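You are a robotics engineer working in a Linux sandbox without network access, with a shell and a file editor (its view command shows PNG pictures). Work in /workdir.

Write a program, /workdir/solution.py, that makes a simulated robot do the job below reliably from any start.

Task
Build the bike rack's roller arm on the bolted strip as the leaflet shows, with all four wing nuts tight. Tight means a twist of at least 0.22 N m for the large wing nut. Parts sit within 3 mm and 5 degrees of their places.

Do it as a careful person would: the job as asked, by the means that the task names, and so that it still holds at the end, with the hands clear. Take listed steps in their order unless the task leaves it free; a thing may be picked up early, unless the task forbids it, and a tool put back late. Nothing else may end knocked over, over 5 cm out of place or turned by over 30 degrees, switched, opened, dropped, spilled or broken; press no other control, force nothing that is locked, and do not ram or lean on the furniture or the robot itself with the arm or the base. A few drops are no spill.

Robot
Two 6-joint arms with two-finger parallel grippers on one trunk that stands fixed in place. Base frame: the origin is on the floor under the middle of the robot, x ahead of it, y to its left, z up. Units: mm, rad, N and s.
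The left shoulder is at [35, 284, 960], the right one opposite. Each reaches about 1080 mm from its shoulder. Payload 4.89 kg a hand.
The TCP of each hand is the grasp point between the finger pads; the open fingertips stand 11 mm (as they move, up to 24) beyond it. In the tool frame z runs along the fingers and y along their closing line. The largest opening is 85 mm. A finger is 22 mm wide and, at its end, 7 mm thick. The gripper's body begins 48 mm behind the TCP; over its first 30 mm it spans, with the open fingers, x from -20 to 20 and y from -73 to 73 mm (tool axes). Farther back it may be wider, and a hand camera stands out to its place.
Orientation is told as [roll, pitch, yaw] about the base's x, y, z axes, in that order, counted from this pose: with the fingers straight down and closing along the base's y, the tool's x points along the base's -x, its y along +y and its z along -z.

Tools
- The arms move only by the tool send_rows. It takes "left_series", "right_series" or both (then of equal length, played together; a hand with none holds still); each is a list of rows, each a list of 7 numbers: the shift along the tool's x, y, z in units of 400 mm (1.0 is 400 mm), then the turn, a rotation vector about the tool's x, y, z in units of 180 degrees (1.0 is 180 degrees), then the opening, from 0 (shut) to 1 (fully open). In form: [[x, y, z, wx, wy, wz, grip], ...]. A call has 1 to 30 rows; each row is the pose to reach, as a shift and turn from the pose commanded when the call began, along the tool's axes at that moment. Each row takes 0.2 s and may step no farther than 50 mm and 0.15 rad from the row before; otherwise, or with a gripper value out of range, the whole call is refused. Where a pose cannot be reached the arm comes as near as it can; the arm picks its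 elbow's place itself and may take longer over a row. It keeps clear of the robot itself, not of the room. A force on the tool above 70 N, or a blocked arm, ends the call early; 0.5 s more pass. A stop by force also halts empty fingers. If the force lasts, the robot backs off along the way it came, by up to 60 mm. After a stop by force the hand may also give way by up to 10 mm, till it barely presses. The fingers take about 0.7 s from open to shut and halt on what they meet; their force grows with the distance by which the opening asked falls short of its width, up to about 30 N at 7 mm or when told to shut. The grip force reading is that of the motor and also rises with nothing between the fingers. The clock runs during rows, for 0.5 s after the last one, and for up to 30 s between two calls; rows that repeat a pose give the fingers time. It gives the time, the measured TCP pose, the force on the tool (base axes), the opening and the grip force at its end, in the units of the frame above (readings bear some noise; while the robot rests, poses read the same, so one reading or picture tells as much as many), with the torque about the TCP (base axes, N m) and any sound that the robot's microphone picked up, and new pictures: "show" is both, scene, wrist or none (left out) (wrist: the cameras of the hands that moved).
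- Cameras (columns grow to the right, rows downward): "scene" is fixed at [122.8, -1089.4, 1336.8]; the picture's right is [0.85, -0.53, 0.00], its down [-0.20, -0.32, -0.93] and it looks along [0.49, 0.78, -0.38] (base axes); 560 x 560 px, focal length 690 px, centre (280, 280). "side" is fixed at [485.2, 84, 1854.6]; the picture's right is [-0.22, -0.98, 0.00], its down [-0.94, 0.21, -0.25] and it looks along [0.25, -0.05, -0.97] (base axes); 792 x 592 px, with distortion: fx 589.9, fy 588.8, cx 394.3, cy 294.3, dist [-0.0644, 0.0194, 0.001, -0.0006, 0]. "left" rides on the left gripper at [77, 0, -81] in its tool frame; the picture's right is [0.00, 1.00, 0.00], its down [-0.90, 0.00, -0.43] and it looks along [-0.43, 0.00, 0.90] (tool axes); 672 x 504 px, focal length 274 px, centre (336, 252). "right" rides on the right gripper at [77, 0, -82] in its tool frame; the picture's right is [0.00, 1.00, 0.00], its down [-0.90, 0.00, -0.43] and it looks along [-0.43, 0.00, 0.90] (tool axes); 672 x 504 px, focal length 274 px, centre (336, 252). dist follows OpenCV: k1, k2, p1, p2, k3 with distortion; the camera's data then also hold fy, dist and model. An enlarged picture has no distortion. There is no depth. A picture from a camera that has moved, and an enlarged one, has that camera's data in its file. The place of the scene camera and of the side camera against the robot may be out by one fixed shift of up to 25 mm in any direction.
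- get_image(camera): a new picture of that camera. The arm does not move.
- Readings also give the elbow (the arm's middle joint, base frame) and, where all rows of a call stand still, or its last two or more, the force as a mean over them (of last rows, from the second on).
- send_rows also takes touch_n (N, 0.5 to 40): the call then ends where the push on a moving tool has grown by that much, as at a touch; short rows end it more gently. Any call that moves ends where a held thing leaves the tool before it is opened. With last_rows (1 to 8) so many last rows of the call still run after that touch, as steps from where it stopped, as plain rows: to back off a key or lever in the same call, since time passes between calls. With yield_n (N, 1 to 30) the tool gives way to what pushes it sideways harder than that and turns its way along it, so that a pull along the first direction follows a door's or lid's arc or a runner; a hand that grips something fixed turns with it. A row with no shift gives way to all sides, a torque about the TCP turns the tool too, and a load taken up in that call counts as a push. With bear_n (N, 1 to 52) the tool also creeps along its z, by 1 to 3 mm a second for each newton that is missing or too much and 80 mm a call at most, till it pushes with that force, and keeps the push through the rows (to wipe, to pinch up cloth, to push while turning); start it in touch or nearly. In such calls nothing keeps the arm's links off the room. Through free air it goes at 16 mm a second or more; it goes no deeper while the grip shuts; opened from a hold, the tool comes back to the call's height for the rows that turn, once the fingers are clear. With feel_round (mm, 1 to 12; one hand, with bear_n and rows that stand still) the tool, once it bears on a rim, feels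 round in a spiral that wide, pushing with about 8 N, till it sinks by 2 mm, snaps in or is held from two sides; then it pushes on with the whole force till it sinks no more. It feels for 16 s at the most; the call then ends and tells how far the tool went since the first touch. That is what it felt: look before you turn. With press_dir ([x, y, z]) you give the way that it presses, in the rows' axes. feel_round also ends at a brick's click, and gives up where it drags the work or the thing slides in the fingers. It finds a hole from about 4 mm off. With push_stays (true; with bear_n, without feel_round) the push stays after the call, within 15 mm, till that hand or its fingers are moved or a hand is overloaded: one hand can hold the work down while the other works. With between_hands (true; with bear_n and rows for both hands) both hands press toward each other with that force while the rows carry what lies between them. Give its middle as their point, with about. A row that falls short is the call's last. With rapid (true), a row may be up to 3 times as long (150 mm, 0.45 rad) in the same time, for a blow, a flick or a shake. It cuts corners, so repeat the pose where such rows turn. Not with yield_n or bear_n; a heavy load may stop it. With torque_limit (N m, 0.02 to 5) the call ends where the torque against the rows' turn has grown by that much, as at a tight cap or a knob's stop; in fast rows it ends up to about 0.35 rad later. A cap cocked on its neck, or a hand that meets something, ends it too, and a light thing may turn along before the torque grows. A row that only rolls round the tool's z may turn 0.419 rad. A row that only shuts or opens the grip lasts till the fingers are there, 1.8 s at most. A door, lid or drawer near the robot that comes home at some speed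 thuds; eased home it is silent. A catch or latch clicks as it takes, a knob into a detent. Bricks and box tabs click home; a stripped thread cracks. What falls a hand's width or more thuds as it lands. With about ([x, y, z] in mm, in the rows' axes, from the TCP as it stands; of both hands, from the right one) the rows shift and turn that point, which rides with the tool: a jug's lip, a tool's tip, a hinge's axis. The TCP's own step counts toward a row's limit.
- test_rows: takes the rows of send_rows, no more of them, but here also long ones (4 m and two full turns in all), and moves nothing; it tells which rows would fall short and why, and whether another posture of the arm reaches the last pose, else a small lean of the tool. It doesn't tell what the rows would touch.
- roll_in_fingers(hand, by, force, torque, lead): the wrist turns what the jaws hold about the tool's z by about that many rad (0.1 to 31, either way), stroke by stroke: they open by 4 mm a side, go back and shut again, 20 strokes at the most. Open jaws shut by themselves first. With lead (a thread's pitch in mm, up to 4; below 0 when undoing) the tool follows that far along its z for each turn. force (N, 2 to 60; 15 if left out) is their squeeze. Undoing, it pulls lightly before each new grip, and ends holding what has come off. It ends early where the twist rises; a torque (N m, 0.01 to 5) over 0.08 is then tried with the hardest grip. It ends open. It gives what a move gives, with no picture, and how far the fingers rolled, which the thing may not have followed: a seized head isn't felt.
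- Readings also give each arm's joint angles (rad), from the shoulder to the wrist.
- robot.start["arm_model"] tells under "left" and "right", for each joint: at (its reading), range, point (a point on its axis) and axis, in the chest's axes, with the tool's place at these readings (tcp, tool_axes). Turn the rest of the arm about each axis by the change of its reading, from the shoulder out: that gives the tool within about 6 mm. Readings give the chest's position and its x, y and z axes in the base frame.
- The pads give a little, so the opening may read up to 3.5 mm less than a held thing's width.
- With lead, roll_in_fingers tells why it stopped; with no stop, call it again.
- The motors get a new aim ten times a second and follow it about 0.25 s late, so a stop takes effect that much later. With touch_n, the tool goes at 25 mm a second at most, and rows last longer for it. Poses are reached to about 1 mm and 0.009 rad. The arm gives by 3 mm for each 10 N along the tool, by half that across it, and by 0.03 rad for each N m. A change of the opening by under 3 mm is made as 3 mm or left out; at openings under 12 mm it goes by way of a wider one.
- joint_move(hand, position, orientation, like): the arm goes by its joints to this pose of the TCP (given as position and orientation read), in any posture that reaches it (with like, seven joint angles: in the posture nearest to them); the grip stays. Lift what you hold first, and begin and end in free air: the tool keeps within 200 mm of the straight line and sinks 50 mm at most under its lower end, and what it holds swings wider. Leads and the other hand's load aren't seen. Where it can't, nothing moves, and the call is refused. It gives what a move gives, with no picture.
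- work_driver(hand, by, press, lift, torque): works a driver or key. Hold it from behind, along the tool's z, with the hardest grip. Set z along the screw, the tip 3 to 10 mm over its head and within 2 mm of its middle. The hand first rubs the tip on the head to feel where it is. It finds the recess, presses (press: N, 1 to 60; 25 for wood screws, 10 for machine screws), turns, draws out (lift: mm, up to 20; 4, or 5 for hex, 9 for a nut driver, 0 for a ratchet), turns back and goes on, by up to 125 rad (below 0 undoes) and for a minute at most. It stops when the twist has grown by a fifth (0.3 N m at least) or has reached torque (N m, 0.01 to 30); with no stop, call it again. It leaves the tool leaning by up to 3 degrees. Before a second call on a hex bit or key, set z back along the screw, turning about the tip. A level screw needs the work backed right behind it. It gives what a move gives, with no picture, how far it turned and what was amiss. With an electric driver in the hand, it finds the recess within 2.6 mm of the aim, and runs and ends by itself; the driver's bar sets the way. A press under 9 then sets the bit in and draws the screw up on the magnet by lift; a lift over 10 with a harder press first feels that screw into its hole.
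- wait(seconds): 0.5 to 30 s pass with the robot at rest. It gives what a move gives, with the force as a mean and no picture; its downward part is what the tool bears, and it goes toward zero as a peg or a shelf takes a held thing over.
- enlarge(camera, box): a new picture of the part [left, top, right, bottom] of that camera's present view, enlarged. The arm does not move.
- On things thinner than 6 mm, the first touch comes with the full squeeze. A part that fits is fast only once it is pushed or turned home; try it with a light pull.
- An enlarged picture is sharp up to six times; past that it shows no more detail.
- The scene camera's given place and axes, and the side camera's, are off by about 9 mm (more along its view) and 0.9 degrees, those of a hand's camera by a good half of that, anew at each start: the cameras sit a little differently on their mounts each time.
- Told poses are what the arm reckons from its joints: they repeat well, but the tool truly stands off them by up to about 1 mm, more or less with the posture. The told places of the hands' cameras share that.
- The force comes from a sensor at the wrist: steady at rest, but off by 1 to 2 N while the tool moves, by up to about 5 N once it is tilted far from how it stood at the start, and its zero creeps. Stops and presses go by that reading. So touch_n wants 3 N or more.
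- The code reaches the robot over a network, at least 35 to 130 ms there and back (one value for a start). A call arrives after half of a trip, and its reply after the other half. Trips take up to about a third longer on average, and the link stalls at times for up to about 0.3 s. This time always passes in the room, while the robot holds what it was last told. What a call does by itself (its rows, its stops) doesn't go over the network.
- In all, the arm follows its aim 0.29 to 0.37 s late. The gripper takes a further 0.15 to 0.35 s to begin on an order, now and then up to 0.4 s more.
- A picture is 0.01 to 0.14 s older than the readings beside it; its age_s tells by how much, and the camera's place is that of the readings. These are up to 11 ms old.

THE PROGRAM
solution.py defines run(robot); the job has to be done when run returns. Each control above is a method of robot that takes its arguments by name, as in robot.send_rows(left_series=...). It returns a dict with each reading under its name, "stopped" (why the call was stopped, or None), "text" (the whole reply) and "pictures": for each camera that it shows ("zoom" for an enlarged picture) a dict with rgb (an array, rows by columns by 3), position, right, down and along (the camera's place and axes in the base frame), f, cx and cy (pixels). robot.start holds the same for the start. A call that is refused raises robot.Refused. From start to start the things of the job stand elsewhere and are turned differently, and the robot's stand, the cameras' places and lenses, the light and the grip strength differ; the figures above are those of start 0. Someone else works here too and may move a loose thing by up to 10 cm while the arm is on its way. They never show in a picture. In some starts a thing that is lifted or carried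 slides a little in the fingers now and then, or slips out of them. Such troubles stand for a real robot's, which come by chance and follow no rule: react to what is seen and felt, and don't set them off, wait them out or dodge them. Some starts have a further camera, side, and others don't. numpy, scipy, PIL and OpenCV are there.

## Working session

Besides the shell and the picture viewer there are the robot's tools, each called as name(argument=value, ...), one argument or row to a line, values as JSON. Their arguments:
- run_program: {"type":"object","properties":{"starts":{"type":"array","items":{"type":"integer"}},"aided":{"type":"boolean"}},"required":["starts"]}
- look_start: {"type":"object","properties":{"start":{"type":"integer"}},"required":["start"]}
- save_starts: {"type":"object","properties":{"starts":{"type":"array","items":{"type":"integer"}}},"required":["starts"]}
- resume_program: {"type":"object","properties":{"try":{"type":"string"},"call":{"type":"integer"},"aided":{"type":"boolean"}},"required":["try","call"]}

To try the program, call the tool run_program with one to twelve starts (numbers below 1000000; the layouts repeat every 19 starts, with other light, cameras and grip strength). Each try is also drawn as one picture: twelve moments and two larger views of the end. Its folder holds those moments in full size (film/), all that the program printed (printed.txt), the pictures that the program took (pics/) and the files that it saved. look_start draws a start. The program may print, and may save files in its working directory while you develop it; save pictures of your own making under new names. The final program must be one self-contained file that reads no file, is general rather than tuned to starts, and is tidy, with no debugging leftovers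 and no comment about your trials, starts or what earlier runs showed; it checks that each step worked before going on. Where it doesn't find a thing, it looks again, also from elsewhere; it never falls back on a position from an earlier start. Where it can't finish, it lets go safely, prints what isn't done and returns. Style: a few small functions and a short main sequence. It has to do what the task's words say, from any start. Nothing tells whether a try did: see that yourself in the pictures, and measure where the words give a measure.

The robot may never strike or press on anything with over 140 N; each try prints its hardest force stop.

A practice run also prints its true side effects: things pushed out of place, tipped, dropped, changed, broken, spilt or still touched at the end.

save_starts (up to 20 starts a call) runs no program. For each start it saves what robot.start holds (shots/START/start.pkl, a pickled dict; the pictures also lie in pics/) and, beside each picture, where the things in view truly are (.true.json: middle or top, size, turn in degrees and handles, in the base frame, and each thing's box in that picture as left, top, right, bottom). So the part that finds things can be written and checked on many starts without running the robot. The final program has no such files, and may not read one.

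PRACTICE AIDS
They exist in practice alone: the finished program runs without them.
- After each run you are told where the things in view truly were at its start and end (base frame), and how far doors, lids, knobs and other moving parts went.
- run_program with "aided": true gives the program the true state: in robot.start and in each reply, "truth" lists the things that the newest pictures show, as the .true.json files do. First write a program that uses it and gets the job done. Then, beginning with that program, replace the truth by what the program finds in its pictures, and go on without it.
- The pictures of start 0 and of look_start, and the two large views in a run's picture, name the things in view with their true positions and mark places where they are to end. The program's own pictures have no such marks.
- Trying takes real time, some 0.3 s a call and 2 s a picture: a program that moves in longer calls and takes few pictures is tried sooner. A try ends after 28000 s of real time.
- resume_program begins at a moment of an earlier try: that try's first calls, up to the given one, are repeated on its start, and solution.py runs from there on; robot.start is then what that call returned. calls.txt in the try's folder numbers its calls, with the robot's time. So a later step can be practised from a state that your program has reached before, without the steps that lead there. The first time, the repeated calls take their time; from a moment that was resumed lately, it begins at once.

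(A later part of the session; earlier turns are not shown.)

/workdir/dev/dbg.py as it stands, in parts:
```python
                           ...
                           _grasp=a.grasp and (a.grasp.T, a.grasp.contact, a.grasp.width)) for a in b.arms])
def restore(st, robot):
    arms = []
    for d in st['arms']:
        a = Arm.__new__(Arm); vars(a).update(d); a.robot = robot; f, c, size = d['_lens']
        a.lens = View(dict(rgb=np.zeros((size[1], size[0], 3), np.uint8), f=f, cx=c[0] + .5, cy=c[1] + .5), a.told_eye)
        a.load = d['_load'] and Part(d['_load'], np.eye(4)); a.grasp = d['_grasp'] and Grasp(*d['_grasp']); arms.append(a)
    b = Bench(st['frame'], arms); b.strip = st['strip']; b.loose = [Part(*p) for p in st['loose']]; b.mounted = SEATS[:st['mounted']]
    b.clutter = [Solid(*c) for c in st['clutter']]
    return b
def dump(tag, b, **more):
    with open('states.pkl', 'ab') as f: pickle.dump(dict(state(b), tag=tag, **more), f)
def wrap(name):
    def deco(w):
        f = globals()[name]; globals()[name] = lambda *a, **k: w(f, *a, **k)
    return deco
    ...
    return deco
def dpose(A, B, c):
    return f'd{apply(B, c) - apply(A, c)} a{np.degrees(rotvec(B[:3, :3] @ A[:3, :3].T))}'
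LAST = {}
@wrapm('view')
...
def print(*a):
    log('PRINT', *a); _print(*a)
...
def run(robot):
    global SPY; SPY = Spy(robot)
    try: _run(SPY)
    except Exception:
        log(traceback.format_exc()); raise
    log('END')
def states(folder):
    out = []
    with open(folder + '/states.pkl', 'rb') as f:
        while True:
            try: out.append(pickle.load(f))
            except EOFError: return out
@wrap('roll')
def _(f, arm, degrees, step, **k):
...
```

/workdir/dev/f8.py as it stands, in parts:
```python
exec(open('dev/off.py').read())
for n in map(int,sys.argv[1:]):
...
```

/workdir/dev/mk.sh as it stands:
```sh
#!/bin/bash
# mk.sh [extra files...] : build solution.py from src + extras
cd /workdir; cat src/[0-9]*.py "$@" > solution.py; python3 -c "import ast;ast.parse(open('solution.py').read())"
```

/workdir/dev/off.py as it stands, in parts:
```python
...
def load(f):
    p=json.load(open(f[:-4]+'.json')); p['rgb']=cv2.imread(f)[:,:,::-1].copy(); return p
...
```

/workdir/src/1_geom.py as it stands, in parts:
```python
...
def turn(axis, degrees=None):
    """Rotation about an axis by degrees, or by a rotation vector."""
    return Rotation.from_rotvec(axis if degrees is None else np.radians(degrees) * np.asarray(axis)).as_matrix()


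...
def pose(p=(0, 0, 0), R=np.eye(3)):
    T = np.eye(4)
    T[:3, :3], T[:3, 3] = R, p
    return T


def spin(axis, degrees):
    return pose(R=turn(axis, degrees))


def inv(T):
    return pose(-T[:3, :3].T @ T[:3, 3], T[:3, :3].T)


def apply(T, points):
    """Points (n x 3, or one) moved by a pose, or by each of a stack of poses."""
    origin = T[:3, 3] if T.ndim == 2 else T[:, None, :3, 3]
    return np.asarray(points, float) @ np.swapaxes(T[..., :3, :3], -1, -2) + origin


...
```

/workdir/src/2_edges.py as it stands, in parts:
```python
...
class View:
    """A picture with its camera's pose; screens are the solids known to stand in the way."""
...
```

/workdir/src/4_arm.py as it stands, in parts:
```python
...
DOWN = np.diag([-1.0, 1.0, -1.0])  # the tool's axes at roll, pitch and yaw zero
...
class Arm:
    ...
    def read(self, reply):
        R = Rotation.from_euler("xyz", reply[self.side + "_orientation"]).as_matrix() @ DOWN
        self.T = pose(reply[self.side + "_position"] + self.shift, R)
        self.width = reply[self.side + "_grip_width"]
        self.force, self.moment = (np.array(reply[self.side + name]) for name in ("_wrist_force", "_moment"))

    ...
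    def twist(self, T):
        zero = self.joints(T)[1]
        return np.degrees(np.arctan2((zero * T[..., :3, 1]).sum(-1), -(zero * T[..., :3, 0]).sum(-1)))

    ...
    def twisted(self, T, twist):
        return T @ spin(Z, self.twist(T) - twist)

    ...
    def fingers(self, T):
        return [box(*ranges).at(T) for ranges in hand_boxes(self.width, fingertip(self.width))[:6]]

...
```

run_program(
  starts=[1,5,0,9],
)

```text
start 1: the program crashed; ended at 72 s after 33 calls; force stops 0; side effects: arm flange00 is still touched; picture: runs/014_start1/film.png
truly, at the start (base frame, mm): tyre flange middle [728.0, 294.0, 756.0], turned 54.0 degrees; tyre flange middle [829.0, 287.0, 756.0], turned -2.0 degrees; oiled roller middle [650.0, -18.0, 782.0], turned 73.0 degrees; tyre flange middle [592.0, 157.0, 756.0], turned 46.0 degrees; tyre flange middle [617.0, -84.0, 756.0], turned -18.0 degrees; oiled roller middle [714.0, -25.0, 782.0], turned -1.0 degrees; short spacer middle [825.0, -397.0, 767.0], turned -78.0 degrees; short spacer middle [836.0, -548.0, 767.0], turned 6.0 degrees; short spacer middle [855.0, -457.0, 767.0], turned -90.0 degrees; short spacer middle [887.0, -614.0, 767.0], turned -171.0 degrees; tyre fork middle [842.0, 165.0, 771.0], turned -90.0 degrees; cover strip middle [870.0, -165.0, 771.0], turned -90.0 degrees; wide washer middle [770.0, -400.0, 765.0], turned -90.0 degrees; wide washer middle [770.0, -455.0, 765.0], turned -90.0 degrees; wide washer middle [770.0, -510.0, 765.0], turned -90.0 degrees; wide washer middle [770.0, -565.0, 765.0], turned -90.0 degrees
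truly, at the end (base frame, mm): tyre flange middle [793.0, -37.0, 899.0], turned -144.0 degrees; tyre flange middle [829.0, 287.0, 756.0], turned -2.0 degrees; oiled roller middle [650.0, -18.0, 782.0], turned 73.0 degrees; tyre flange middle [592.0, 157.0, 756.0], turned 45.0 degrees; tyre flange middle [617.0, -84.0, 756.0], turned -18.0 degrees; oiled roller middle [714.0, -25.0, 782.0], turned -1.0 degrees; short spacer middle [825.0, -397.0, 767.0], turned -78.0 degrees; short spacer middle [836.0, -548.0, 767.0], turned 6.0 degrees; short spacer middle [855.0, -457.0, 767.0], turned -90.0 degrees; short spacer middle [887.0, -614.0, 767.0], turned -171.0 degrees; tyre fork middle [842.0, 165.0, 771.0], turned -90.0 degrees; cover strip middle [870.0, -165.0, 771.0], turned -90.0 degrees; wide washer middle [770.0, -400.0, 765.0], turned -90.0 degrees; wide washer middle [770.0, -455.0, 765.0], turned -90.0 degrees; wide washer middle [770.0, -510.0, 765.0], turned -90.0 degrees; wide washer middle [770.0, -565.0, 765.0], turned -90.0 degrees
if norm((arm.T - plan.tool)[:2, 3]) < 60 and lowest(arm, arm.T, arm.width) > bench.frame[2, 3] + BOLT_TOP + 8
    ~~~~~~~~~~~~~~~~~~~~~~~~~~~~~~~~~~~~~~~~~~~~~~~~~~~~~~~~~~~~~~~~~~~~~~~~~~~~~~~~~~~~~~~~~~~~~~~~~~~~~~~~~~~~~~~~~~~~~~~
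     and angle_between(arm.T, plan.tool) < 10 else partial(travel, bench, arm))(
     ~~~~~~~~~~~~~~~~~~~~~~~~~~~~~~~~~~~~~~~~~~~~~~~~~~~~~~~~~~~~~~~~~~~~~~~~~~^
        standoff(bench, arm, seat, shifted(plan.tool, depth * Z), relief))
        ^^^^^^^^^^^^^^^^^^^^^^^^^^^^^^^^^^^^^^^^^^^^^^^^^^^^^^^^^^^^^^^^^^
  File "solution.py", line 1114, in travel
    arm.move(up, over, target)
    ~~~~~~~~^^^^^^^^^^^^^^^^^^
  File "solution.py", line 550, in move
    raise Mishap(stopped or "the arm fell short")
<run_path>.Mishap: the arm fell short

During handling of the above exception, another exception occurred:

Traceback (most recent call last):
  File "solution.py", line 1558, in run
    try: _run(SPY)
         ~~~~^^^^^
  File "solution.py", line 1444, in run
    fill(bench, seat)
    ~~~~^^^^^^^^^^^^^
  File "solution.py", line 1489, in <lambda>
    f = globals()[name]; globals()[name] = lambda *a, **k: w(f, *a, **k)
                                                           ~^^^^^^^^^^^^
  File "solution.py", line 1551, in _
    log('=== seat', SEATS.index(seat), seat.kind, seat.T[1:3, 3], 'cpu %.0f' % time.process_time()); dump('fill', b); f(b, seat)
                                                                                                                      ~^^^^^^^^^
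  File "solution.py", line 1435, in fill
    recover(bench, plan)
    ~~~~~~~^^^^^^^^^^^^^
  File "solution.py", line 1407, in recover
    put_aside(bench, arm)
    ~~~~~~~~~^^^^^^^^^^^^
  File "solution.py", line 1270, in put_aside
    return set_down(bench, arm, goals)
  File "solution.py", line 1242, in set_down
    travel(bench, arm, arm.drawn_in(raised(arm, place.tool, bench.frame[2, 3] + HOVER, arm.width)))
    ~~~~~~^^^^^^^^^^^^^^^^^^^^^^^^^^^^^^^^^^^^^^^^^^^^^^^^^^^^^^^^^^^^^^^^^^^^^^^^^^^^^^^^^^^^^^^^^
  File "solution.py", line 1114, in travel
    arm.move(up, over, target)
    ~~~~~~~~^^^^^^^^^^^^^^^^^^
  File "solution.py", line 550, in move
    raise Mishap(stopped or "the arm fell short")
<run_path>.Mishap: the arm fell short

start 5: the program crashed; ended at 61 s after 20 calls; force stops 0; side effects: none; picture: runs/014_start5/film.png
truly, at the start (base frame, mm): tyre flange middle [499.0, 384.0, 756.0], turned 123.0 degrees; tyre flange middle [528.0, 81.0, 756.0], turned -171.0 degrees; oiled roller middle [649.0, 167.0, 782.0], turned 37.0 degrees; tyre flange middle [674.0, 358.0, 756.0], turned -166.0 degrees; tyre flange middle [523.0, 284.0, 756.0], turned 11.0 degrees; oiled roller middle [614.0, 98.0, 782.0], turned 26.0 degrees; short spacer middle [510.0, -184.0, 767.0], turned -59.0 degrees; short spacer middle [801.0, -414.0, 767.0], turned -45.0 degrees; short spacer middle [523.0, -476.0, 767.0], turned 87.0 degrees; short spacer middle [587.0, -492.0, 767.0], turned 56.0 degrees; tyre fork middle [742.0, 265.0, 771.0], turned -90.0 degrees; cover strip middle [770.0, -65.0, 771.0], turned -90.0 degrees; wide washer middle [670.0, -300.0, 765.0], turned -90.0 degrees; wide washer middle [670.0, -355.0, 765.0], turned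 -90.0 degrees; wide washer middle [670.0, -410.0, 765.0], turned -90.0 degrees; wide washer middle [670.0, -465.0, 765.0], turned -90.0 degrees
truly, at the end (base frame, mm): tyre flange middle [499.0, 384.0, 756.0], turned 123.0 degrees; tyre flange middle [528.0, 81.0, 756.0], turned -171.0 degrees; oiled roller middle [649.0, 167.0, 782.0], turned 37.0 degrees; tyre flange middle [674.0, 358.0, 756.0], turned -166.0 degrees; tyre flange middle [523.0, 284.0, 756.0], turned 11.0 degrees; oiled roller middle [614.0, 98.0, 782.0], turned 26.0 degrees; short spacer middle [510.0, -184.0, 767.0], turned -59.0 degrees; short spacer middle [801.0, -414.0, 767.0], turned -45.0 degrees; short spacer middle [523.0, -476.0, 767.0], turned 87.0 degrees; short spacer middle [587.0, -492.0, 767.0], turned 56.0 degrees; tyre fork middle [742.0, 265.0, 771.0], turned -90.0 degrees; cover strip middle [770.0, -65.0, 771.0], turned -90.0 degrees; wide washer middle [670.0, -300.0, 765.0], turned -90.0 degrees; wide washer middle [670.0, -355.0, 765.0], turned -90.0 degrees; wide washer middle [670.0, -410.0, 765.0], turned -90.0 degrees; wide washer middle [670.0, -465.0, 765.0], turned -90.0 degrees
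 _
    r = f(b, plan); log('  picked', r, 'w', plan.arm.width, 'of', plan.grasp.width); return r
  File "solution.py", line 1194, in pick
    travel(bench, arm, arm.drawn_in(raised(arm, plan.tool, height, plan.opening)), plan.opening)
    ~~~~~~^^^^^^^^^^^^^^^^^^^^^^^^^^^^^^^^^^^^^^^^^^^^^^^^^^^^^^^^^^^^^^^^^^^^^^^^^^^^^^^^^^^^^^
  File "solution.py", line 1114, in travel
    arm.move(up, over, target)
    ~~~~~~~~^^^^^^^^^^^^^^^^^^
  File "solution.py", line 550, in move
    raise Mishap(stopped or "the arm fell short")
<run_path>.Mishap: the arm fell short

During handling of the above exception, another exception occurred:

Traceback (most recent call last):
  File "solution.py", line 1558, in run
    try: _run(SPY)
         ~~~~^^^^^
  File "solution.py", line 1444, in run
    fill(bench, seat)
    ~~~~^^^^^^^^^^^^^
  File "solution.py", line 1489, in <lambda>
    f = globals()[name]; globals()[name] = lambda *a, **k: w(f, *a, **k)
                                                           ~^^^^^^^^^^^^
  File "solution.py", line 1551, in _
    log('=== seat', SEATS.index(seat), seat.kind, seat.T[1:3, 3], 'cpu %.0f' % time.process_time()); dump('fill', b); f(b, seat)
                                                                                                                      ~^^^^^^^^^
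  File "solution.py", line 1435, in fill
    recover(bench, plan)
    ~~~~~~~^^^^^^^^^^^^^
  File "solution.py", line 1408, in recover
    survey(bench, spots, everywhere=not plan.part)
    ~~~~~~^^^^^^^^^^^^^^^^^^^^^^^^^^^^^^^^^^^^^^^^
  File "solution.py", line 1149, in survey
    take_stock(bench, overlook(bench, arm, np.r_[spot[:2], bench.frame[2, 3]]))
                      ~~~~~~~~^^^^^^^^^^^^^^^^^^^^^^^^^^^^^^^^^^^^^^^^^^^^^^^^
  File "solution.py", line 1119, in overlook
    travel(bench, arm, arm.drawn_in(pose(spot + 380 * Z, DOWN)))
    ~~~~~~^^^^^^^^^^^^^^^^^^^^^^^^^^^^^^^^^^^^^^^^^^^^^^^^^^^^^^
  File "solution.py", line 1105, in travel
    travel(bench, other, other.home)
    ~~~~~~^^^^^^^^^^^^^^^^^^^^^^^^^^
  File "solution.py", line 1114, in travel
    arm.move(up, over, target)
    ~~~~~~~~^^^^^^^^^^^^^^^^^^
  File "solution.py", line 550, in move
    raise Mishap(stopped or "the arm fell short")
<run_path>.Mishap: the arm fell short

start 0: the program crashed; ended at 56 s after 19 calls; force stops 0; side effects: none; picture: runs/014_start0/film.png
truly, at the start (base frame, mm): tyre flange middle [864.0, 449.0, 755.0], turned -12.0 degrees; tyre flange middle [645.0, 376.0, 756.0], turned 98.0 degrees; oiled roller middle [704.0, 74.0, 782.0], turned -45.0 degrees; tyre flange middle [778.0, 444.0, 756.0], turned 74.0 degrees; tyre flange middle [716.0, 355.0, 756.0], turned 101.0 degrees; oiled roller middle [762.0, 165.0, 782.0], turned -85.0 degrees; short spacer middle [683.0, -68.0, 767.0], turned -25.0 degrees; short spacer middle [749.0, -363.0, 767.0], turned 145.0 degrees; short spacer middle [930.0, -441.0, 767.0], turned 2.0 degrees; short spacer middle [751.0, -455.0, 767.0], turned -22.0 degrees; tyre fork middle [892.0,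 315.0, 771.0], turned -90.0 degrees; cover strip middle [920.0, -15.0, 771.0], turned -90.0 degrees; wide washer middle [820.0, -250.0, 765.0], turned -90.0 degrees; wide washer middle [820.0, -305.0, 765.0], turned -90.0 degrees; wide washer middle [820.0, -360.0, 765.0], turned -90.0 degrees; wide washer middle [820.0, -415.0, 765.0], turned -90.0 degrees
truly, at the end (base frame, mm): tyre flange middle [864.0, 449.0, 755.0], turned -12.0 degrees; tyre flange middle [645.0, 376.0, 756.0], turned 98.0 degrees; oiled roller middle [704.0, 74.0, 782.0], turned -45.0 degrees; tyre flange middle [778.0, 444.0, 756.0], turned 74.0 degrees; tyre flange middle [716.0, 355.0, 756.0], turned 101.0 degrees; oiled roller middle [762.0, 165.0, 782.0], turned -85.0 degrees; short spacer middle [683.0, -68.0, 767.0], turned -25.0 degrees; short spacer middle [749.0, -363.0, 767.0], turned 145.0 degrees; short spacer middle [930.0, -441.0, 767.0], turned 2.0 degrees; short spacer middle [751.0, -455.0, 767.0], turned -22.0 degrees; tyre fork middle [892.0, 315.0, 771.0], turned -90.0 degrees; cover strip middle [920.0, -15.0, 771.0], turned -90.0 degrees; wide washer middle [820.0, -250.0, 765.0], turned -90.0 degrees; wide washer middle [820.0, -305.0, 765.0], turned -90.0 degrees; wide washer middle [820.0, -360.0, 765.0], turned -90.0 degrees; wide washer middle [820.0, -415.0, 765.0], turned -90.0 degrees
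*a, **k)
                                                           ~^^^^^^^^^^^^
  File "solution.py", line 1547, in _
    r = f(b, plan); log('  picked', r, 'w', plan.arm.width, 'of', plan.grasp.width); return r
  File "solution.py", line 1194, in pick
    travel(bench, arm, arm.drawn_in(raised(arm, plan.tool, height, plan.opening)), plan.opening)
    ~~~~~~^^^^^^^^^^^^^^^^^^^^^^^^^^^^^^^^^^^^^^^^^^^^^^^^^^^^^^^^^^^^^^^^^^^^^^^^^^^^^^^^^^^^^^
  File "solution.py", line 1114, in travel
    arm.move(up, over, target)
    ~~~~~~~~^^^^^^^^^^^^^^^^^^
  File "solution.py", line 550, in move
    raise Mishap(stopped or "the arm fell short")
<run_path>.Mishap: the arm fell short

During handling of the above exception, another exception occurred:

Traceback (most recent call last):
  File "solution.py", line 1558, in run
    try: _run(SPY)
         ~~~~^^^^^
  File "solution.py", line 1444, in run
    fill(bench, seat)
    ~~~~^^^^^^^^^^^^^
  File "solution.py", line 1489, in <lambda>
    f = globals()[name]; globals()[name] = lambda *a, **k: w(f, *a, **k)
                                                           ~^^^^^^^^^^^^
  File "solution.py", line 1551, in _
    log('=== seat', SEATS.index(seat), seat.kind, seat.T[1:3, 3], 'cpu %.0f' % time.process_time()); dump('fill', b); f(b, seat)
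                                                                                                                      ~^^^^^^^^^
  File "solution.py", line 1435, in fill
    recover(bench, plan)
    ~~~~~~~^^^^^^^^^^^^^
  File "solution.py", line 1408, in recover
    survey(bench, spots, everywhere=not plan.part)
    ~~~~~~^^^^^^^^^^^^^^^^^^^^^^^^^^^^^^^^^^^^^^^^
  File "solution.py", line 1149, in survey
    take_stock(bench, overlook(bench, arm, np.r_[spot[:2], bench.frame[2, 3]]))
                      ~~~~~~~~^^^^^^^^^^^^^^^^^^^^^^^^^^^^^^^^^^^^^^^^^^^^^^^^
  File "solution.py", line 1119, in overlook
    travel(bench, arm, arm.drawn_in(pose(spot + 380 * Z, DOWN)))
    ~~~~~~^^^^^^^^^^^^^^^^^^^^^^^^^^^^^^^^^^^^^^^^^^^^^^^^^^^^^^
  File "solution.py", line 1114, in travel
    arm.move(up, over, target)
    ~~~~~~~~^^^^^^^^^^^^^^^^^^
  File "solution.py", line 550, in move
    raise Mishap(stopped or "the arm fell short")
<run_path>.Mishap: the arm fell short

start 9: the program crashed; ended at 77 s after 37 calls; force stops 0; side effects: arm flange10 is still touched; picture: runs/014_start9/film.png
truly, at the start (base frame, mm): tyre flange middle [586.0, 315.0, 756.0], turned -100.0 degrees; tyre flange middle [699.0, 316.0, 756.0], turned -99.0 degrees; oiled roller middle [602.0, 43.0, 782.0], turned -103.0 degrees; tyre flange middle [555.0, -50.0, 756.0], turned 126.0 degrees; tyre flange middle [538.0, 37.0, 756.0], turned -81.0 degrees; oiled roller middle [766.0, 98.0, 782.0], turned 153.0 degrees; short spacer middle [522.0, -290.0, 763.0], turned 7.0 degrees; short spacer middle [559.0, -470.0, 767.0], turned -12.0 degrees; short spacer middle [841.0, -421.0, 767.0], turned -69.0 degrees; short spacer middle [852.0, -515.0, 767.0], turned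 155.0 degrees; tyre fork middle [792.0, 215.0, 771.0], turned -90.0 degrees; cover strip middle [820.0, -115.0, 771.0], turned -90.0 degrees; wide washer middle [720.0, -350.0, 765.0], turned -90.0 degrees; wide washer middle [720.0, -405.0, 765.0], turned -90.0 degrees; wide washer middle [720.0, -460.0, 765.0], turned -90.0 degrees; wide washer middle [720.0, -515.0, 765.0], turned -90.0 degrees
truly, at the end (base frame, mm): tyre flange middle [586.0, 315.0, 756.0], turned -100.0 degrees; tyre flange middle [725.0, 39.0, 901.0], turned 52.0 degrees; oiled roller middle [602.0, 43.0, 782.0], turned -103.0 degrees; tyre flange middle [555.0, -50.0, 756.0], turned 126.0 degrees; tyre flange middle [538.0, 37.0, 756.0], turned -81.0 degrees; oiled roller middle [766.0, 98.0, 782.0], turned 153.0 degrees; short spacer middle [522.0, -290.0, 763.0], turned 7.0 degrees; short spacer middle [559.0, -470.0, 767.0], turned -12.0 degrees; short spacer middle [841.0, -421.0, 767.0], turned -69.0 degrees; short spacer middle [852.0, -515.0, 767.0], turned 155.0 degrees; tyre fork middle [792.0, 215.0, 771.0], turned -90.0 degrees; cover strip middle [820.0, -115.0, 771.0], turned -90.0 degrees; wide washer middle [720.0, -350.0, 765.0], turned -90.0 degrees; wide washer middle [720.0, -405.0, 765.0], turned -90.0 degrees; wide washer middle [720.0, -460.0, 765.0], turned -90.0 degrees; wide washer middle [720.0, -515.0, 765.0], turned -90.0 degrees
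 = align(bench, arm, seat)
                  ~~~~~^^^^^^^^^^^^^^^^^^
  File "solution.py", line 1322, in align
    arm.settle(shifted(entry, 3 * Z), 0.4)
    ~~~~~~~~~~^^^^^^^^^^^^^^^^^^^^^^^^^^^^
  File "solution.py", line 1493, in <lambda>
    f = getattr(Arm, name); setattr(Arm, name, lambda *a, **k: w(f, *a, **k))
                                                               ~^^^^^^^^^^^^
  File "solution.py", line 1517, in _
    n = SPY.n; f(arm, T, within); log('   settle', SPY.n - n, (arm.T - T)[:3, 3], angle_between(arm.T, T))
               ~^^^^^^^^^^^^^^^^
  File "solution.py", line 566, in settle
    self.move(T)
    ~~~~~~~~~^^^
  File "solution.py", line 550, in move
    raise Mishap(stopped or "the arm fell short")
<run_path>.Mishap: the arm fell short

During handling of the above exception, another exception occurred:

Traceback (most recent call last):
  File "solution.py", line 1558, in run
    try: _run(SPY)
         ~~~~^^^^^
  File "solution.py", line 1444, in run
    fill(bench, seat)
    ~~~~^^^^^^^^^^^^^
  File "solution.py", line 1489, in <lambda>
    f = globals()[name]; globals()[name] = lambda *a, **k: w(f, *a, **k)
                                                           ~^^^^^^^^^^^^
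  File "solution.py", line 1551, in _
    log('=== seat', SEATS.index(seat), seat.kind, seat.T[1:3, 3], 'cpu %.0f' % time.process_time()); dump('fill', b); f(b, seat)
                                                                                                                      ~^^^^^^^^^
  File "solution.py", line 1435, in fill
    recover(bench, plan)
    ~~~~~~~^^^^^^^^^^^^^
  File "solution.py", line 1407, in recover
    put_aside(bench, arm)
    ~~~~~~~~~^^^^^^^^^^^^
  File "solution.py", line 1270, in put_aside
    return set_down(bench, arm, goals)
  File "solution.py", line 1242, in set_down
    travel(bench, arm, arm.drawn_in(raised(arm, place.tool, bench.frame[2, 3] + HOVER, arm.width)))
    ~~~~~~^^^^^^^^^^^^^^^^^^^^^^^^^^^^^^^^^^^^^^^^^^^^^^^^^^^^^^^^^^^^^^^^^^^^^^^^^^^^^^^^^^^^^^^^^
  File "solution.py", line 1114, in travel
    arm.move(up, over, target)
    ~~~~~~~~^^^^^^^^^^^^^^^^^^
  File "solution.py", line 550, in move
    raise Mishap(stopped or "the arm fell short")
<run_path>.Mishap: the arm fell short
```

```bash
cd /workdir && sed -i "s/        log(traceback.format_exc()); raise/        log(traceback.format_exc()); _print('CRASH')/" dev/dbg.py && for n in 1 5 0 9; do grep -E '^ *[0-9]+ +[0-9.]+ ' runs/014_start$n/log.txt | grep -v Traceback | cut -c1-220; done; cat runs/014_start0/calls.txt | tail -8
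```

```text
  14   17.6 stock 5.1s lacks ['spacer', 'nut'] clutter 1 co0.90 fo0.78 wa1.00 wa1.00 wa1.00 wa1.00 ro0.81 ro0.82 fl0.70 fl0.77 fl0.76 fl0.81 sp0.44
  14   17.6 stock 8.7s lacks [] clutter 12 co0.91 fo0.78 wa0.91 wa0.90 wa0.85 wa0.81 ro0.81 ro0.82 fl0.70 fl0.77 fl0.76 fl0.81 sp0.44 nu0.66 nu0.63 nu0.67 sp0.88 sp0.80 sp0.88 nu0.82 sp0.81
  14   17.6 === seat 0 flange [141.5  15. ] cpu 15
  14   17.6 pick flange left cost 14 tilt 0 twist 1 open 64 grasp 0 
  18   42.9   locate flange 26 0.77 d[ 0.8 -0.2  0.5] a[-0.1  0.  -0.9] at [-41.4 459.1   4.5]
  19   47.6    feel free left [ 0.8 -0.4 -0.3] F [-0.1  0.5  0. ] 
  20   47.6   locate flange 7 0.80 d[ 0.3 -0.1 -0.1] a[0.  0.1 1.3] at [-41.1 459.1   4.4]
  23   51.2    settle 3 [ 0.1 -0.1  1. ] 8.72
  24   53.6   picked True w 50.10 of 50
  26   60.4   hold True tight 0.76 broad 0.76 d[ 0.2  0.1 -0.1] a[-0. -0. -0.] w 50.10
  26   60.4   bolts 0.37 d[0. 0. 0.] a[0. 0. 0.] total d[0. 0. 0.] a[0. 0. 0.]
  29   67.4   hold True tight 0.76 broad 0.68 d[-0.1 -0.   0. ] a[ 0.3 -0.  -0. ] w 50.10
  29   67.4   bolts 0.00 d[0. 0. 0.] a[0. 0. 0.] total d[0. 0. 0.] a[0. 0. 0.]
  31   70.0 PRINT Trying again: the arm fell short.
  14   17.6 stock 10.3s lacks ['spacer', 'nut'] clutter 2 co0.90 fo0.82 wa1.00 wa1.00 wa1.00 wa1.00 ro0.82 ro0.81 fl0.73 fl0.72 fl0.76 fl0.77 sp0.51
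  14   17.6 stock 12.5s lacks [] clutter 12 co0.93 fo0.82 wa0.91 wa0.89 wa0.85 wa0.80 ro0.82 ro0.81 fl0.73 fl0.72 fl0.76 fl0.77 sp0.51 nu0.80 nu0.65 nu0.69 nu0.83 sp0.78 sp0.87 sp0.84 sp0.82
  14   17.6 === seat 0 flange [141.5  15. ] cpu 25
  14   17.6 pick nut left cost 318 tilt 0 twist 23 open 45 grasp pinch relay
  18   58.1 PRINT Trying again: the arm fell short.
  14   19.2 stock 5.4s lacks ['spacer', 'nut'] clutter 1 co0.92 fo0.81 wa1.00 wa1.00 wa1.00 wa1.00 ro0.82 ro0.84 sp0.86 fl0.82/26 fl0.72 fl0.75 fl0.82 sp0.46
  14   19.2 stock 16.1s lacks [] clutter 11 co0.91 fo0.81 wa0.90 wa0.89 wa0.83 wa0.79 ro0.82 ro0.84 sp0.82 fl0.82/26 fl0.72 fl0.75 fl0.82 sp0.46 nu0.64 nu0.63 nu0.76 nu0.82 sp0.84 sp0.79 sp0.87
  14   19.2 === seat 0 flange [141.5  15. ] cpu 23
  14   19.2 pick nut right cost 287 tilt 0 twist 91 open 54 grasp pinch relay
  17   53.6 PRINT Trying again: the arm fell short.
  14   16.9 stock 5.5s lacks ['spacer', 'nut'] clutter 1 co0.91 fo0.77 wa1.00 wa1.00 wa1.00 wa1.00 ro0.82 ro0.77 fl0.72 fl0.73 fl0.71 fl0.75 sp0.46 sp0.79
  14   16.9 stock 8.6s lacks [] clutter 12 co0.91 fo0.77 wa0.90 wa0.90 wa0.87 wa0.79 ro0.82 ro0.77 fl0.72 fl0.73 fl0.71 fl0.75 sp0.46 sp0.79 nu0.69 nu0.65 nu0.81 nu0.78 sp0.82 sp0.80 sp0.79/28
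  14   16.9 === seat 0 flange [141.5  15. ] cpu 16
  14   16.9 pick flange left cost 15 tilt 1 twist -10 open 64 grasp 0 
  18   42.3   locate flange 26 0.74 d[ 0.  -0.3  0.9] a[-0.   0.2  0.4] at [-21.2 431.1   4.7]
  20   50.5    feel free left [ 0.3 -0.6  0.1] F [ 0.4 -0.2  0.2] 
  21   50.5   locate flange 7 0.77 d[ 0.2 -0.3 -0.8] a[ 0.3 -0.4  1.1] at [-21.  430.8   3.9]
  24   53.9    settle 3 [ 0.1 -0.1  0.1] 9.58
  25   56.0   picked True w 48.20 of 50
  27   61.9   hold True tight 0.75 broad 0.75 d[ 0.1  0.  -0.4] a[-0.1  0.3 -0. ] w 48.20
  27   61.9   bolts 0.82 d[-0.3 -0.1  0.1] a[-0. -0. -0.] total d[-0.3 -0.1  0.1] a[-0. -0. -0.]
  35   74.9 PRINT Trying again: the arm fell short.
12 19.5 s enlarge
13 19.6 s enlarge
14 19.7 s enlarge
15 44.8 s send_rows
16 51.0 s send_rows
17 53.6 s send_rows
18 55.5 s send_rows
19 56.4 s send_rows
```

```bash
cd /workdir && cat > dev/rp.py <<'EOF'
# replay helpers: exec after off.py
exec(open('dev/off.py').read())
_s=open('dev/dbg.py').read()
exec(_s[_s.index('def restore('):_s.index('def dump(')]); exec(_s[_s.index('def states('):_s.index("@wrap('roll')")]); exec(_s[_s.index('def dpose('):_s.index('LAST = {}')])
def pic(folder,call): return load(f'{folder}/pics/{call:03d}_zoom.png')
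def scene(folder,st):
    b=restore(st,None); arm=b.arms[st.get('side')=='right']
    tool=st['view']@inv(arm.eye)
    return b,arm,View(pic(folder,st['call']),st['view'],arm.fingers(tool))
def wide(folder,last,T,arm):
    P=[pic(folder,c) for c in range(last-3,last+1)]
    a, b, c, d = (np.asarray(tile["rgb"], np.float32)[..., :3] + 1 for tile in P)
    top, bottom = (np.hstack([l, r * np.median(l[:, -2:] / r[:, :2], (0, 1))]) for l, r in ((a, b), (c, d)))
    return View(dict(P[0],rgb=np.vstack([top, bottom * np.median(top[-2:] / bottom[:2], (0, 1))])),T,arm.fingers(T@inv(arm.eye)))
EOF
cat > tmp/t.py <<'EOF'
exec(open('dev/rp.py').read())
for n in (1,5,0,9):
    S=states(f'runs/014_start{n}'); b=restore(S[2],None)
    print([ (p.kind,apply(inv(b.frame),p.centre),round(p.share,2)) for p in b.loose if p.share<.55], [apply(inv(b.frame),c.centre)[:2].round() for c in b.clutter])
a=b.arms[0]; T=pose([700,300,900],turn(Z,20)@DOWN)
print(a.twist(T),a.twist(a.twisted(T,30)),a.twist(T@spin(Z,10)))
EOF
OMP_NUM_THREADS=1 python3 tmp/t.py; grep -n "def twist" -A8 old/4_arm*.py | head -40
```

```text
[('spacer', array([193.79, 529.57,   5.88]), np.float64(0.44))] [array([  9., 513.]), array([ 153., -618.]), array([ 126., -639.]), array([  54., -561.]), array([ 165., -591.]), array([  21., -594.]), array([-114., -534.]), array([ 129., -579.]), array([ -78., -546.]), array([  81., -549.]), array([ 249., -519.]), array([ -15., -558.])]
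[('spacer', array([217.77, 509.03,   6.18]), np.float64(0.51))] [array([  6., 513.]), array([-12., 258.]), array([ 132., -639.]), array([ 156., -615.]), array([  57., -564.]), array([  27., -597.]), array([ 168., -588.]), array([-114., -537.]), array([ 129., -573.]), array([  84., -549.]), array([ -78., -543.]), array([ -12., -558.])]
[('spacer', array([194.1 , 529.33,   6.09]), np.float64(0.46))] [array([  3., 507.]), array([ 156., -615.]), array([  57., -561.]), array([ 129., -639.]), array([ 171., -588.]), array([-111., -537.]), array([ 129., -573.]), array([  36., -591.]), array([ -75., -543.]), array([  84., -549.]), array([ -12., -558.])]
[('spacer', array([147.4 , 514.08,   5.99]), np.float64(0.46))] [array([ 15., 510.]), array([ 129., -639.]), array([ 159., -615.]), array([  54., -564.]), array([ 135., -321.]), array([-111., -534.]), array([ 132., -579.]), array([  84., -552.]), array([ 171., -588.]), array([ -78., -543.]), array([  24., -597.]), array([ 132., -297.])]
-18.726704522291822 -67.45340904458367 -8.72670452229183grep: old/4_arm*.py: No such file or directory
```

```bash
cd /workdir && grep -n "def twist" -B12 -A10 runs/009_start5/solution.py | head -70
```

```text
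319-        return reply
320-
321-    def joints(self, p, z):
322-        """For a TCP and tool direction: the three wrist joints' places and the last joint's zero."""
323-        centre = p - self.hand * z
324-        out = (centre - self.shoulder)[:2]
325-        plane = np.arctan2(out[1], out[0]) - np.arcsin(np.clip(self.offset / np.linalg.norm(out), -1, 1))
326-        across = np.array([-np.sin(plane), np.cos(plane), 0])
327-        zero = unit(np.cross(z, across))
328-        bend = centre - self.wrist * zero
329-        return np.array([centre, bend, bend - self.offset * across]), zero
330-
331:    def twist(self, T):
332-        zero = self.joints(T[:3, 3], T[:3, 2])[1]
333-        return np.degrees(np.arctan2(np.cross(zero, T[:3, 0]) @ T[:3, 2], -zero @ T[:3, 0]))
334-
335-    def tool_pose(self, p, z=-Z, twist=0.0):
336-        x = -turn(-z, twist) @ self.joints(np.asarray(p, float), z)[1]
337-        return pose(p, np.c_[x, np.cross(z, x), z])
338-
339-    def spare_reach(self, T):
340-        first = self.joints(T[:3, 3], T[:3, 2])[0][2]
341-        return self.length - STRETCH_MARGIN - np.linalg.norm(first - self.shoulder)
```

```bash
cd /workdir && sed -i 's/np.arctan2((zero \* T\[..., :3, 1\]).sum(-1), -(zero/np.arctan2(-(zero * T[..., :3, 1]).sum(-1), -(zero/' src/4_arm.py && grep -n "arctan2(-(zero" src/4_arm.py && OMP_NUM_THREADS=1 python3 tmp/t.py | tail -1 && bash dev/mk.sh dev/dbg.py
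```

```text
104:        return np.degrees(np.arctan2(-(zero * T[..., :3, 1]).sum(-1), -(zero * T[..., :3, 0]).sum(-1)))
18.726704522291822 29.999999999999996 8.72670452229183
```

run_program(
  starts=[1,5,0,9],
)

```text
start 1: the program ran to its end; ended at 2846 s after 1339 calls; force stops 0; side effects: none; picture: runs/015_start1/film.png
truly, at the start (base frame, mm): tyre flange middle [728.0, 294.0, 756.0], turned 54.0 degrees; tyre flange middle [829.0, 287.0, 756.0], turned -2.0 degrees; oiled roller middle [650.0, -18.0, 782.0], turned 73.0 degrees; tyre flange middle [592.0, 157.0, 756.0], turned 46.0 degrees; tyre flange middle [617.0, -84.0, 756.0], turned -18.0 degrees; oiled roller middle [714.0, -25.0, 782.0], turned -1.0 degrees; short spacer middle [825.0, -397.0, 767.0], turned -78.0 degrees; short spacer middle [836.0, -548.0, 767.0], turned 6.0 degrees; short spacer middle [855.0, -457.0, 767.0], turned -90.0 degrees; short spacer middle [887.0, -614.0, 767.0], turned -171.0 degrees; tyre fork middle [842.0, 165.0, 771.0], turned -90.0 degrees; cover strip middle [870.0, -165.0, 771.0], turned -90.0 degrees; wide washer middle [770.0, -400.0, 765.0], turned -90.0 degrees; wide washer middle [770.0, -455.0, 765.0], turned -90.0 degrees; wide washer middle [770.0, -510.0, 765.0], turned -90.0 degrees; wide washer middle [770.0, -565.0, 765.0], turned -90.0 degrees
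truly, at the end (base frame, mm): tyre flange middle [769.0, -23.0, 771.0], turned 20.0 degrees; tyre flange middle [770.0, -23.0, 839.0], turned -32.0 degrees; oiled roller middle [770.0, -23.0, 805.0], turned 69.0 degrees; tyre flange middle [769.0, -306.0, 771.0], turned 6.0 degrees; tyre flange middle [770.0, -306.0, 839.0], turned -49.0 degrees; oiled roller middle [770.0, -306.0, 805.0], turned -14.0 degrees; short spacer middle [769.0, -120.0, 828.0], turned -43.0 degrees; short spacer middle [769.0, -210.0, 828.0], turned 46.0 degrees; short spacer middle [768.0, -120.0, 782.0], turned -89.0 degrees; short spacer middle [769.0, -210.0, 782.0], turned -135.0 degrees; tyre fork middle [736.0, -166.0, 805.0], turned -89.0 degrees; cover strip middle [769.0, -165.0, 851.0], turned -90.0 degrees; wide washer middle [770.0, -210.0, 860.0], turned -38.0 degrees; wide washer middle [770.0, -24.0, 860.0], turned -67.0 degrees; wide washer middle [770.0, -306.0, 860.0], turned -84.0 degrees; wide washer middle [770.0, -120.0, 860.0], turned -73.0 degrees
Trying again: the spacer is not where it was.
Trying again: the washer could not be lined up with its bolt.
Trying again: the fingers missed the nut.
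Trying again: the fingers missed the nut.
Trying again: the fingers missed the nut.
Trying again: the fingers missed the nut.
Trying again: the nut left the fingers.
Trying again: the fingers missed the nut.
Trying again: the fingers missed the nut.
Trying again: the nut could not be lined up with its bolt.
Trying again: the fingers missed the nut.
Trying again: the fingers missed the nut.
Trying again: the fingers missed the nut.
Trying again: the fingers missed the nut.
Trying again: the fingers missed the nut.
Trying again: the nut is not where it was.
Trying again: the nut is not where it was.
Trying again: the fingers missed the nut.
Trying again: the nut is not where it was.
Trying again: the nut is not where it was.
Trying again: the fingers missed the nut.
Trying again: the fingers missed the nut.
Trying again: the fingers missed the nut.
CRASH

start 5: the program ran to its end; ended at 2912 s after 1256 calls; force stops 0; side effects: wax pad was pushed out of place; picture: runs/015_start5/film.png
truly, at the start (base frame, mm): tyre flange middle [499.0, 384.0, 756.0], turned 123.0 degrees; tyre flange middle [528.0, 81.0, 756.0], turned -171.0 degrees; oiled roller middle [649.0, 167.0, 782.0], turned 37.0 degrees; tyre flange middle [674.0, 358.0, 756.0], turned -166.0 degrees; tyre flange middle [523.0, 284.0, 756.0], turned 11.0 degrees; oiled roller middle [614.0, 98.0, 782.0], turned 26.0 degrees; short spacer middle [510.0, -184.0, 767.0], turned -59.0 degrees; short spacer middle [801.0, -414.0, 767.0], turned -45.0 degrees; short spacer middle [523.0, -476.0, 767.0], turned 87.0 degrees; short spacer middle [587.0, -492.0, 767.0], turned 56.0 degrees; tyre fork middle [742.0, 265.0, 771.0], turned -90.0 degrees; cover strip middle [770.0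, -65.0, 771.0], turned -90.0 degrees; wide washer middle [670.0, -300.0, 765.0], turned -90.0 degrees; wide washer middle [670.0, -355.0, 765.0], turned -90.0 degrees; wide washer middle [670.0, -410.0, 765.0], turned -90.0 degrees; wide washer middle [670.0, -465.0, 765.0], turned -90.0 degrees
truly, at the end (base frame, mm): tyre flange middle [669.0, -207.0, 771.0], turned 78.0 degrees; tyre flange middle [670.0, 75.0, 839.0], turned -173.0 degrees; oiled roller middle [670.0, -207.0, 805.0], turned -11.0 degrees; tyre flange middle [669.0, -207.0, 839.0], turned 178.0 degrees; tyre flange middle [671.0, 76.0, 771.0], turned -15.0 degrees; oiled roller middle [671.0, 76.0, 805.0], turned 20.0 degrees; short spacer middle [670.0, -111.0, 828.0], turned -45.0 degrees; short spacer middle [670.0, -21.0, 782.0], turned -1.0 degrees; short spacer middle [670.0, -21.0, 828.0], turned 135.0 degrees; short spacer middle [670.0, -110.0, 782.0], turned 89.0 degrees; tyre fork middle [637.0, -65.0, 805.0], turned -90.0 degrees; cover strip middle [669.0, -65.0, 851.0], turned -90.0 degrees; wide washer middle [669.0, -207.0, 860.0], turned -144.0 degrees; wide washer middle [669.0, -110.0, 860.0], turned -58.0 degrees; wide washer middle [669.0, -21.0, 860.0], turned -43.0 degrees; wide washer middle [670.0, 76.0, 860.0], turned -50.0 degrees
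Trying again: the fingers missed the nut.
Trying again: the fingers missed the nut.
Trying again: the fingers missed the nut.
Trying again: the nut left the fingers.
Trying again: the fingers missed the nut.
Trying again: the fingers missed the nut.
Trying again: the fingers missed the nut.
Trying again: the fingers missed the nut.
Trying again: the fingers missed the nut.
Trying again: the nut is not where it was.
Trying again: the nut is not where it was.
Trying again: the fingers missed the nut.
Trying again: the nut is not where it was.
CRASH

start 0: the program ran to its end; ended at 2593 s after 1199 calls; force stops 0; side effects: none; picture: runs/015_start0/film.png
truly, at the start (base frame, mm): tyre flange middle [864.0, 449.0, 755.0], turned -12.0 degrees; tyre flange middle [645.0, 376.0, 756.0], turned 98.0 degrees; oiled roller middle [704.0, 74.0, 782.0], turned -45.0 degrees; tyre flange middle [778.0, 444.0, 756.0], turned 74.0 degrees; tyre flange middle [716.0, 355.0, 756.0], turned 101.0 degrees; oiled roller middle [762.0, 165.0, 782.0], turned -85.0 degrees; short spacer middle [683.0, -68.0, 767.0], turned -25.0 degrees; short spacer middle [749.0, -363.0, 767.0], turned 145.0 degrees; short spacer middle [930.0, -441.0, 767.0], turned 2.0 degrees; short spacer middle [751.0, -455.0, 767.0], turned -22.0 degrees; tyre fork middle [892.0, 315.0, 771.0], turned -90.0 degrees; cover strip middle [920.0, -15.0, 771.0], turned -90.0 degrees; wide washer middle [820.0, -250.0, 765.0], turned -90.0 degrees; wide washer middle [820.0, -305.0, 765.0], turned -90.0 degrees; wide washer middle [820.0, -360.0, 765.0], turned -90.0 degrees; wide washer middle [820.0, -415.0, 765.0], turned -90.0 degrees
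truly, at the end (base frame, mm): tyre flange middle [820.0, -157.0, 771.0], turned -138.0 degrees; tyre flange middle [820.0, 127.0, 771.0], turned 70.0 degrees; oiled roller middle [821.0, 127.0, 805.0], turned -48.0 degrees; tyre flange middle [821.0, 126.0, 839.0], turned 43.0 degrees; tyre flange middle [820.0, -157.0, 839.0], turned -159.0 degrees; oiled roller middle [820.0, -156.0, 805.0], turned -76.0 degrees; short spacer middle [821.0, 30.0, 782.0], turned 0.0 degrees; short spacer middle [821.0, -60.0, 828.0], turned -90.0 degrees; short spacer middle [821.0, -59.0, 782.0], turned 2.0 degrees; short spacer middle [820.0, 30.0, 828.0], turned 0.0 degrees; tyre fork middle [787.0, -15.0, 805.0], turned -90.0 degrees; cover strip middle [820.0, -15.0, 851.0], turned 90.0 degrees; wide washer middle [820.0, -157.0, 860.0], turned -130.0 degrees; wide washer middle [819.0, 30.0, 860.0], turned -62.0 degrees; wide washer middle [820.0, -60.0, 860.0], turned -58.0 degrees; wide washer middle [820.0, 126.0, 860.0], turned -177.0 degrees
Trying again: the nut is not where it was.
not seen on its seat
not seen on its seat
Trying again: the fork could not be lined up with its bolt.
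Trying again: the fork could not be lined up with its bolt.
Trying again: the fork could not be lined up with its bolt.
Trying again: the fork could not be lined up with its bolt.
Trying again: the fork could not be lined up with its bolt.
Trying again: the fork could not be lined up with its bolt.
Trying again: the spacer left the fingers.
Trying again: the nut left the fingers.
Trying again: the nut could not be lined up with its bolt.
Trying again: the nut is not where it was.
Trying again: the nut left the fingers.
Trying again: the fingers missed the nut.
Trying again: the nut is not where it was.
Trying again: the nut left the fingers.
Trying again: no nut can be taken.
Trying again: no nut can be taken.
CRASH

start 9: the program ran to its end; ended at 1712 s after 914 calls; force stops 0; side effects: arm nut2 is still touched; arm nut3 is still touched; picture: runs/015_start9/film.png
truly, at the start (base frame, mm): tyre flange middle [586.0, 315.0, 756.0], turned -100.0 degrees; tyre flange middle [699.0, 316.0, 756.0], turned -99.0 degrees; oiled roller middle [602.0, 43.0, 782.0], turned -103.0 degrees; tyre flange middle [555.0, -50.0, 756.0], turned 126.0 degrees; tyre flange middle [538.0, 37.0, 756.0], turned -81.0 degrees; oiled roller middle [766.0, 98.0, 782.0], turned 153.0 degrees; short spacer middle [522.0, -290.0, 763.0], turned 7.0 degrees; short spacer middle [559.0, -470.0, 767.0], turned -12.0 degrees; short spacer middle [841.0, -421.0, 767.0], turned -69.0 degrees; short spacer middle [852.0, -515.0, 767.0], turned 155.0 degrees; tyre fork middle [792.0, 215.0, 771.0], turned -90.0 degrees; cover strip middle [820.0, -115.0, 771.0], turned -90.0 degrees; wide washer middle [720.0, -350.0, 765.0], turned -90.0 degrees; wide washer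 middle [720.0, -405.0, 765.0], turned -90.0 degrees; wide washer middle [720.0, -460.0, 765.0], turned -90.0 degrees; wide washer middle [720.0, -515.0, 765.0], turned -90.0 degrees
truly, at the end (base frame, mm): tyre flange middle [721.0, -257.0, 839.0], turned -72.0 degrees; tyre flange middle [720.0, 26.0, 771.0], turned -120.0 degrees; oiled roller middle [722.0, -257.0, 805.0], turned -133.0 degrees; tyre flange middle [721.0, 26.0, 839.0], turned 112.0 degrees; tyre flange middle [721.0, -256.0, 771.0], turned -115.0 degrees; oiled roller middle [722.0, 27.0, 805.0], turned 154.0 degrees; short spacer middle [721.0, -160.0, 828.0], turned 45.0 degrees; short spacer middle [721.0, -70.0, 782.0], turned 0.0 degrees; short spacer middle [721.0, -70.0, 828.0], turned -45.0 degrees; short spacer middle [721.0, -160.0, 782.0], turned 179.0 degrees; tyre fork middle [688.0, -115.0, 805.0], turned -90.0 degrees; cover strip middle [720.0, -115.0, 851.0], turned -90.0 degrees; wide washer middle [720.0, -257.0, 860.0], turned -44.0 degrees; wide washer middle [721.0, -70.0, 860.0], turned -57.0 degrees; wide washer middle [720.0, 27.0, 860.0], turned -45.0 degrees; wide washer middle [720.0, -159.0, 860.0], turned -58.0 degrees
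Trying again: the spacer does not go onto its bolt.
Trying again: the spacer is not where it was.
Trying again: the nut could not be lined up with its bolt.
Trying again: the fingers missed the nut.
Trying again: the nut could not be lined up with its bolt.
Trying again: the nut could not be lined up with its bolt.
Trying again: the nut left the fingers.
Trying again: the nut could not be lined up with its bolt.
Trying again: the nut could not be lined up with its bolt.
Trying again: the nut could not be lined up with its bolt.
CRASH
```

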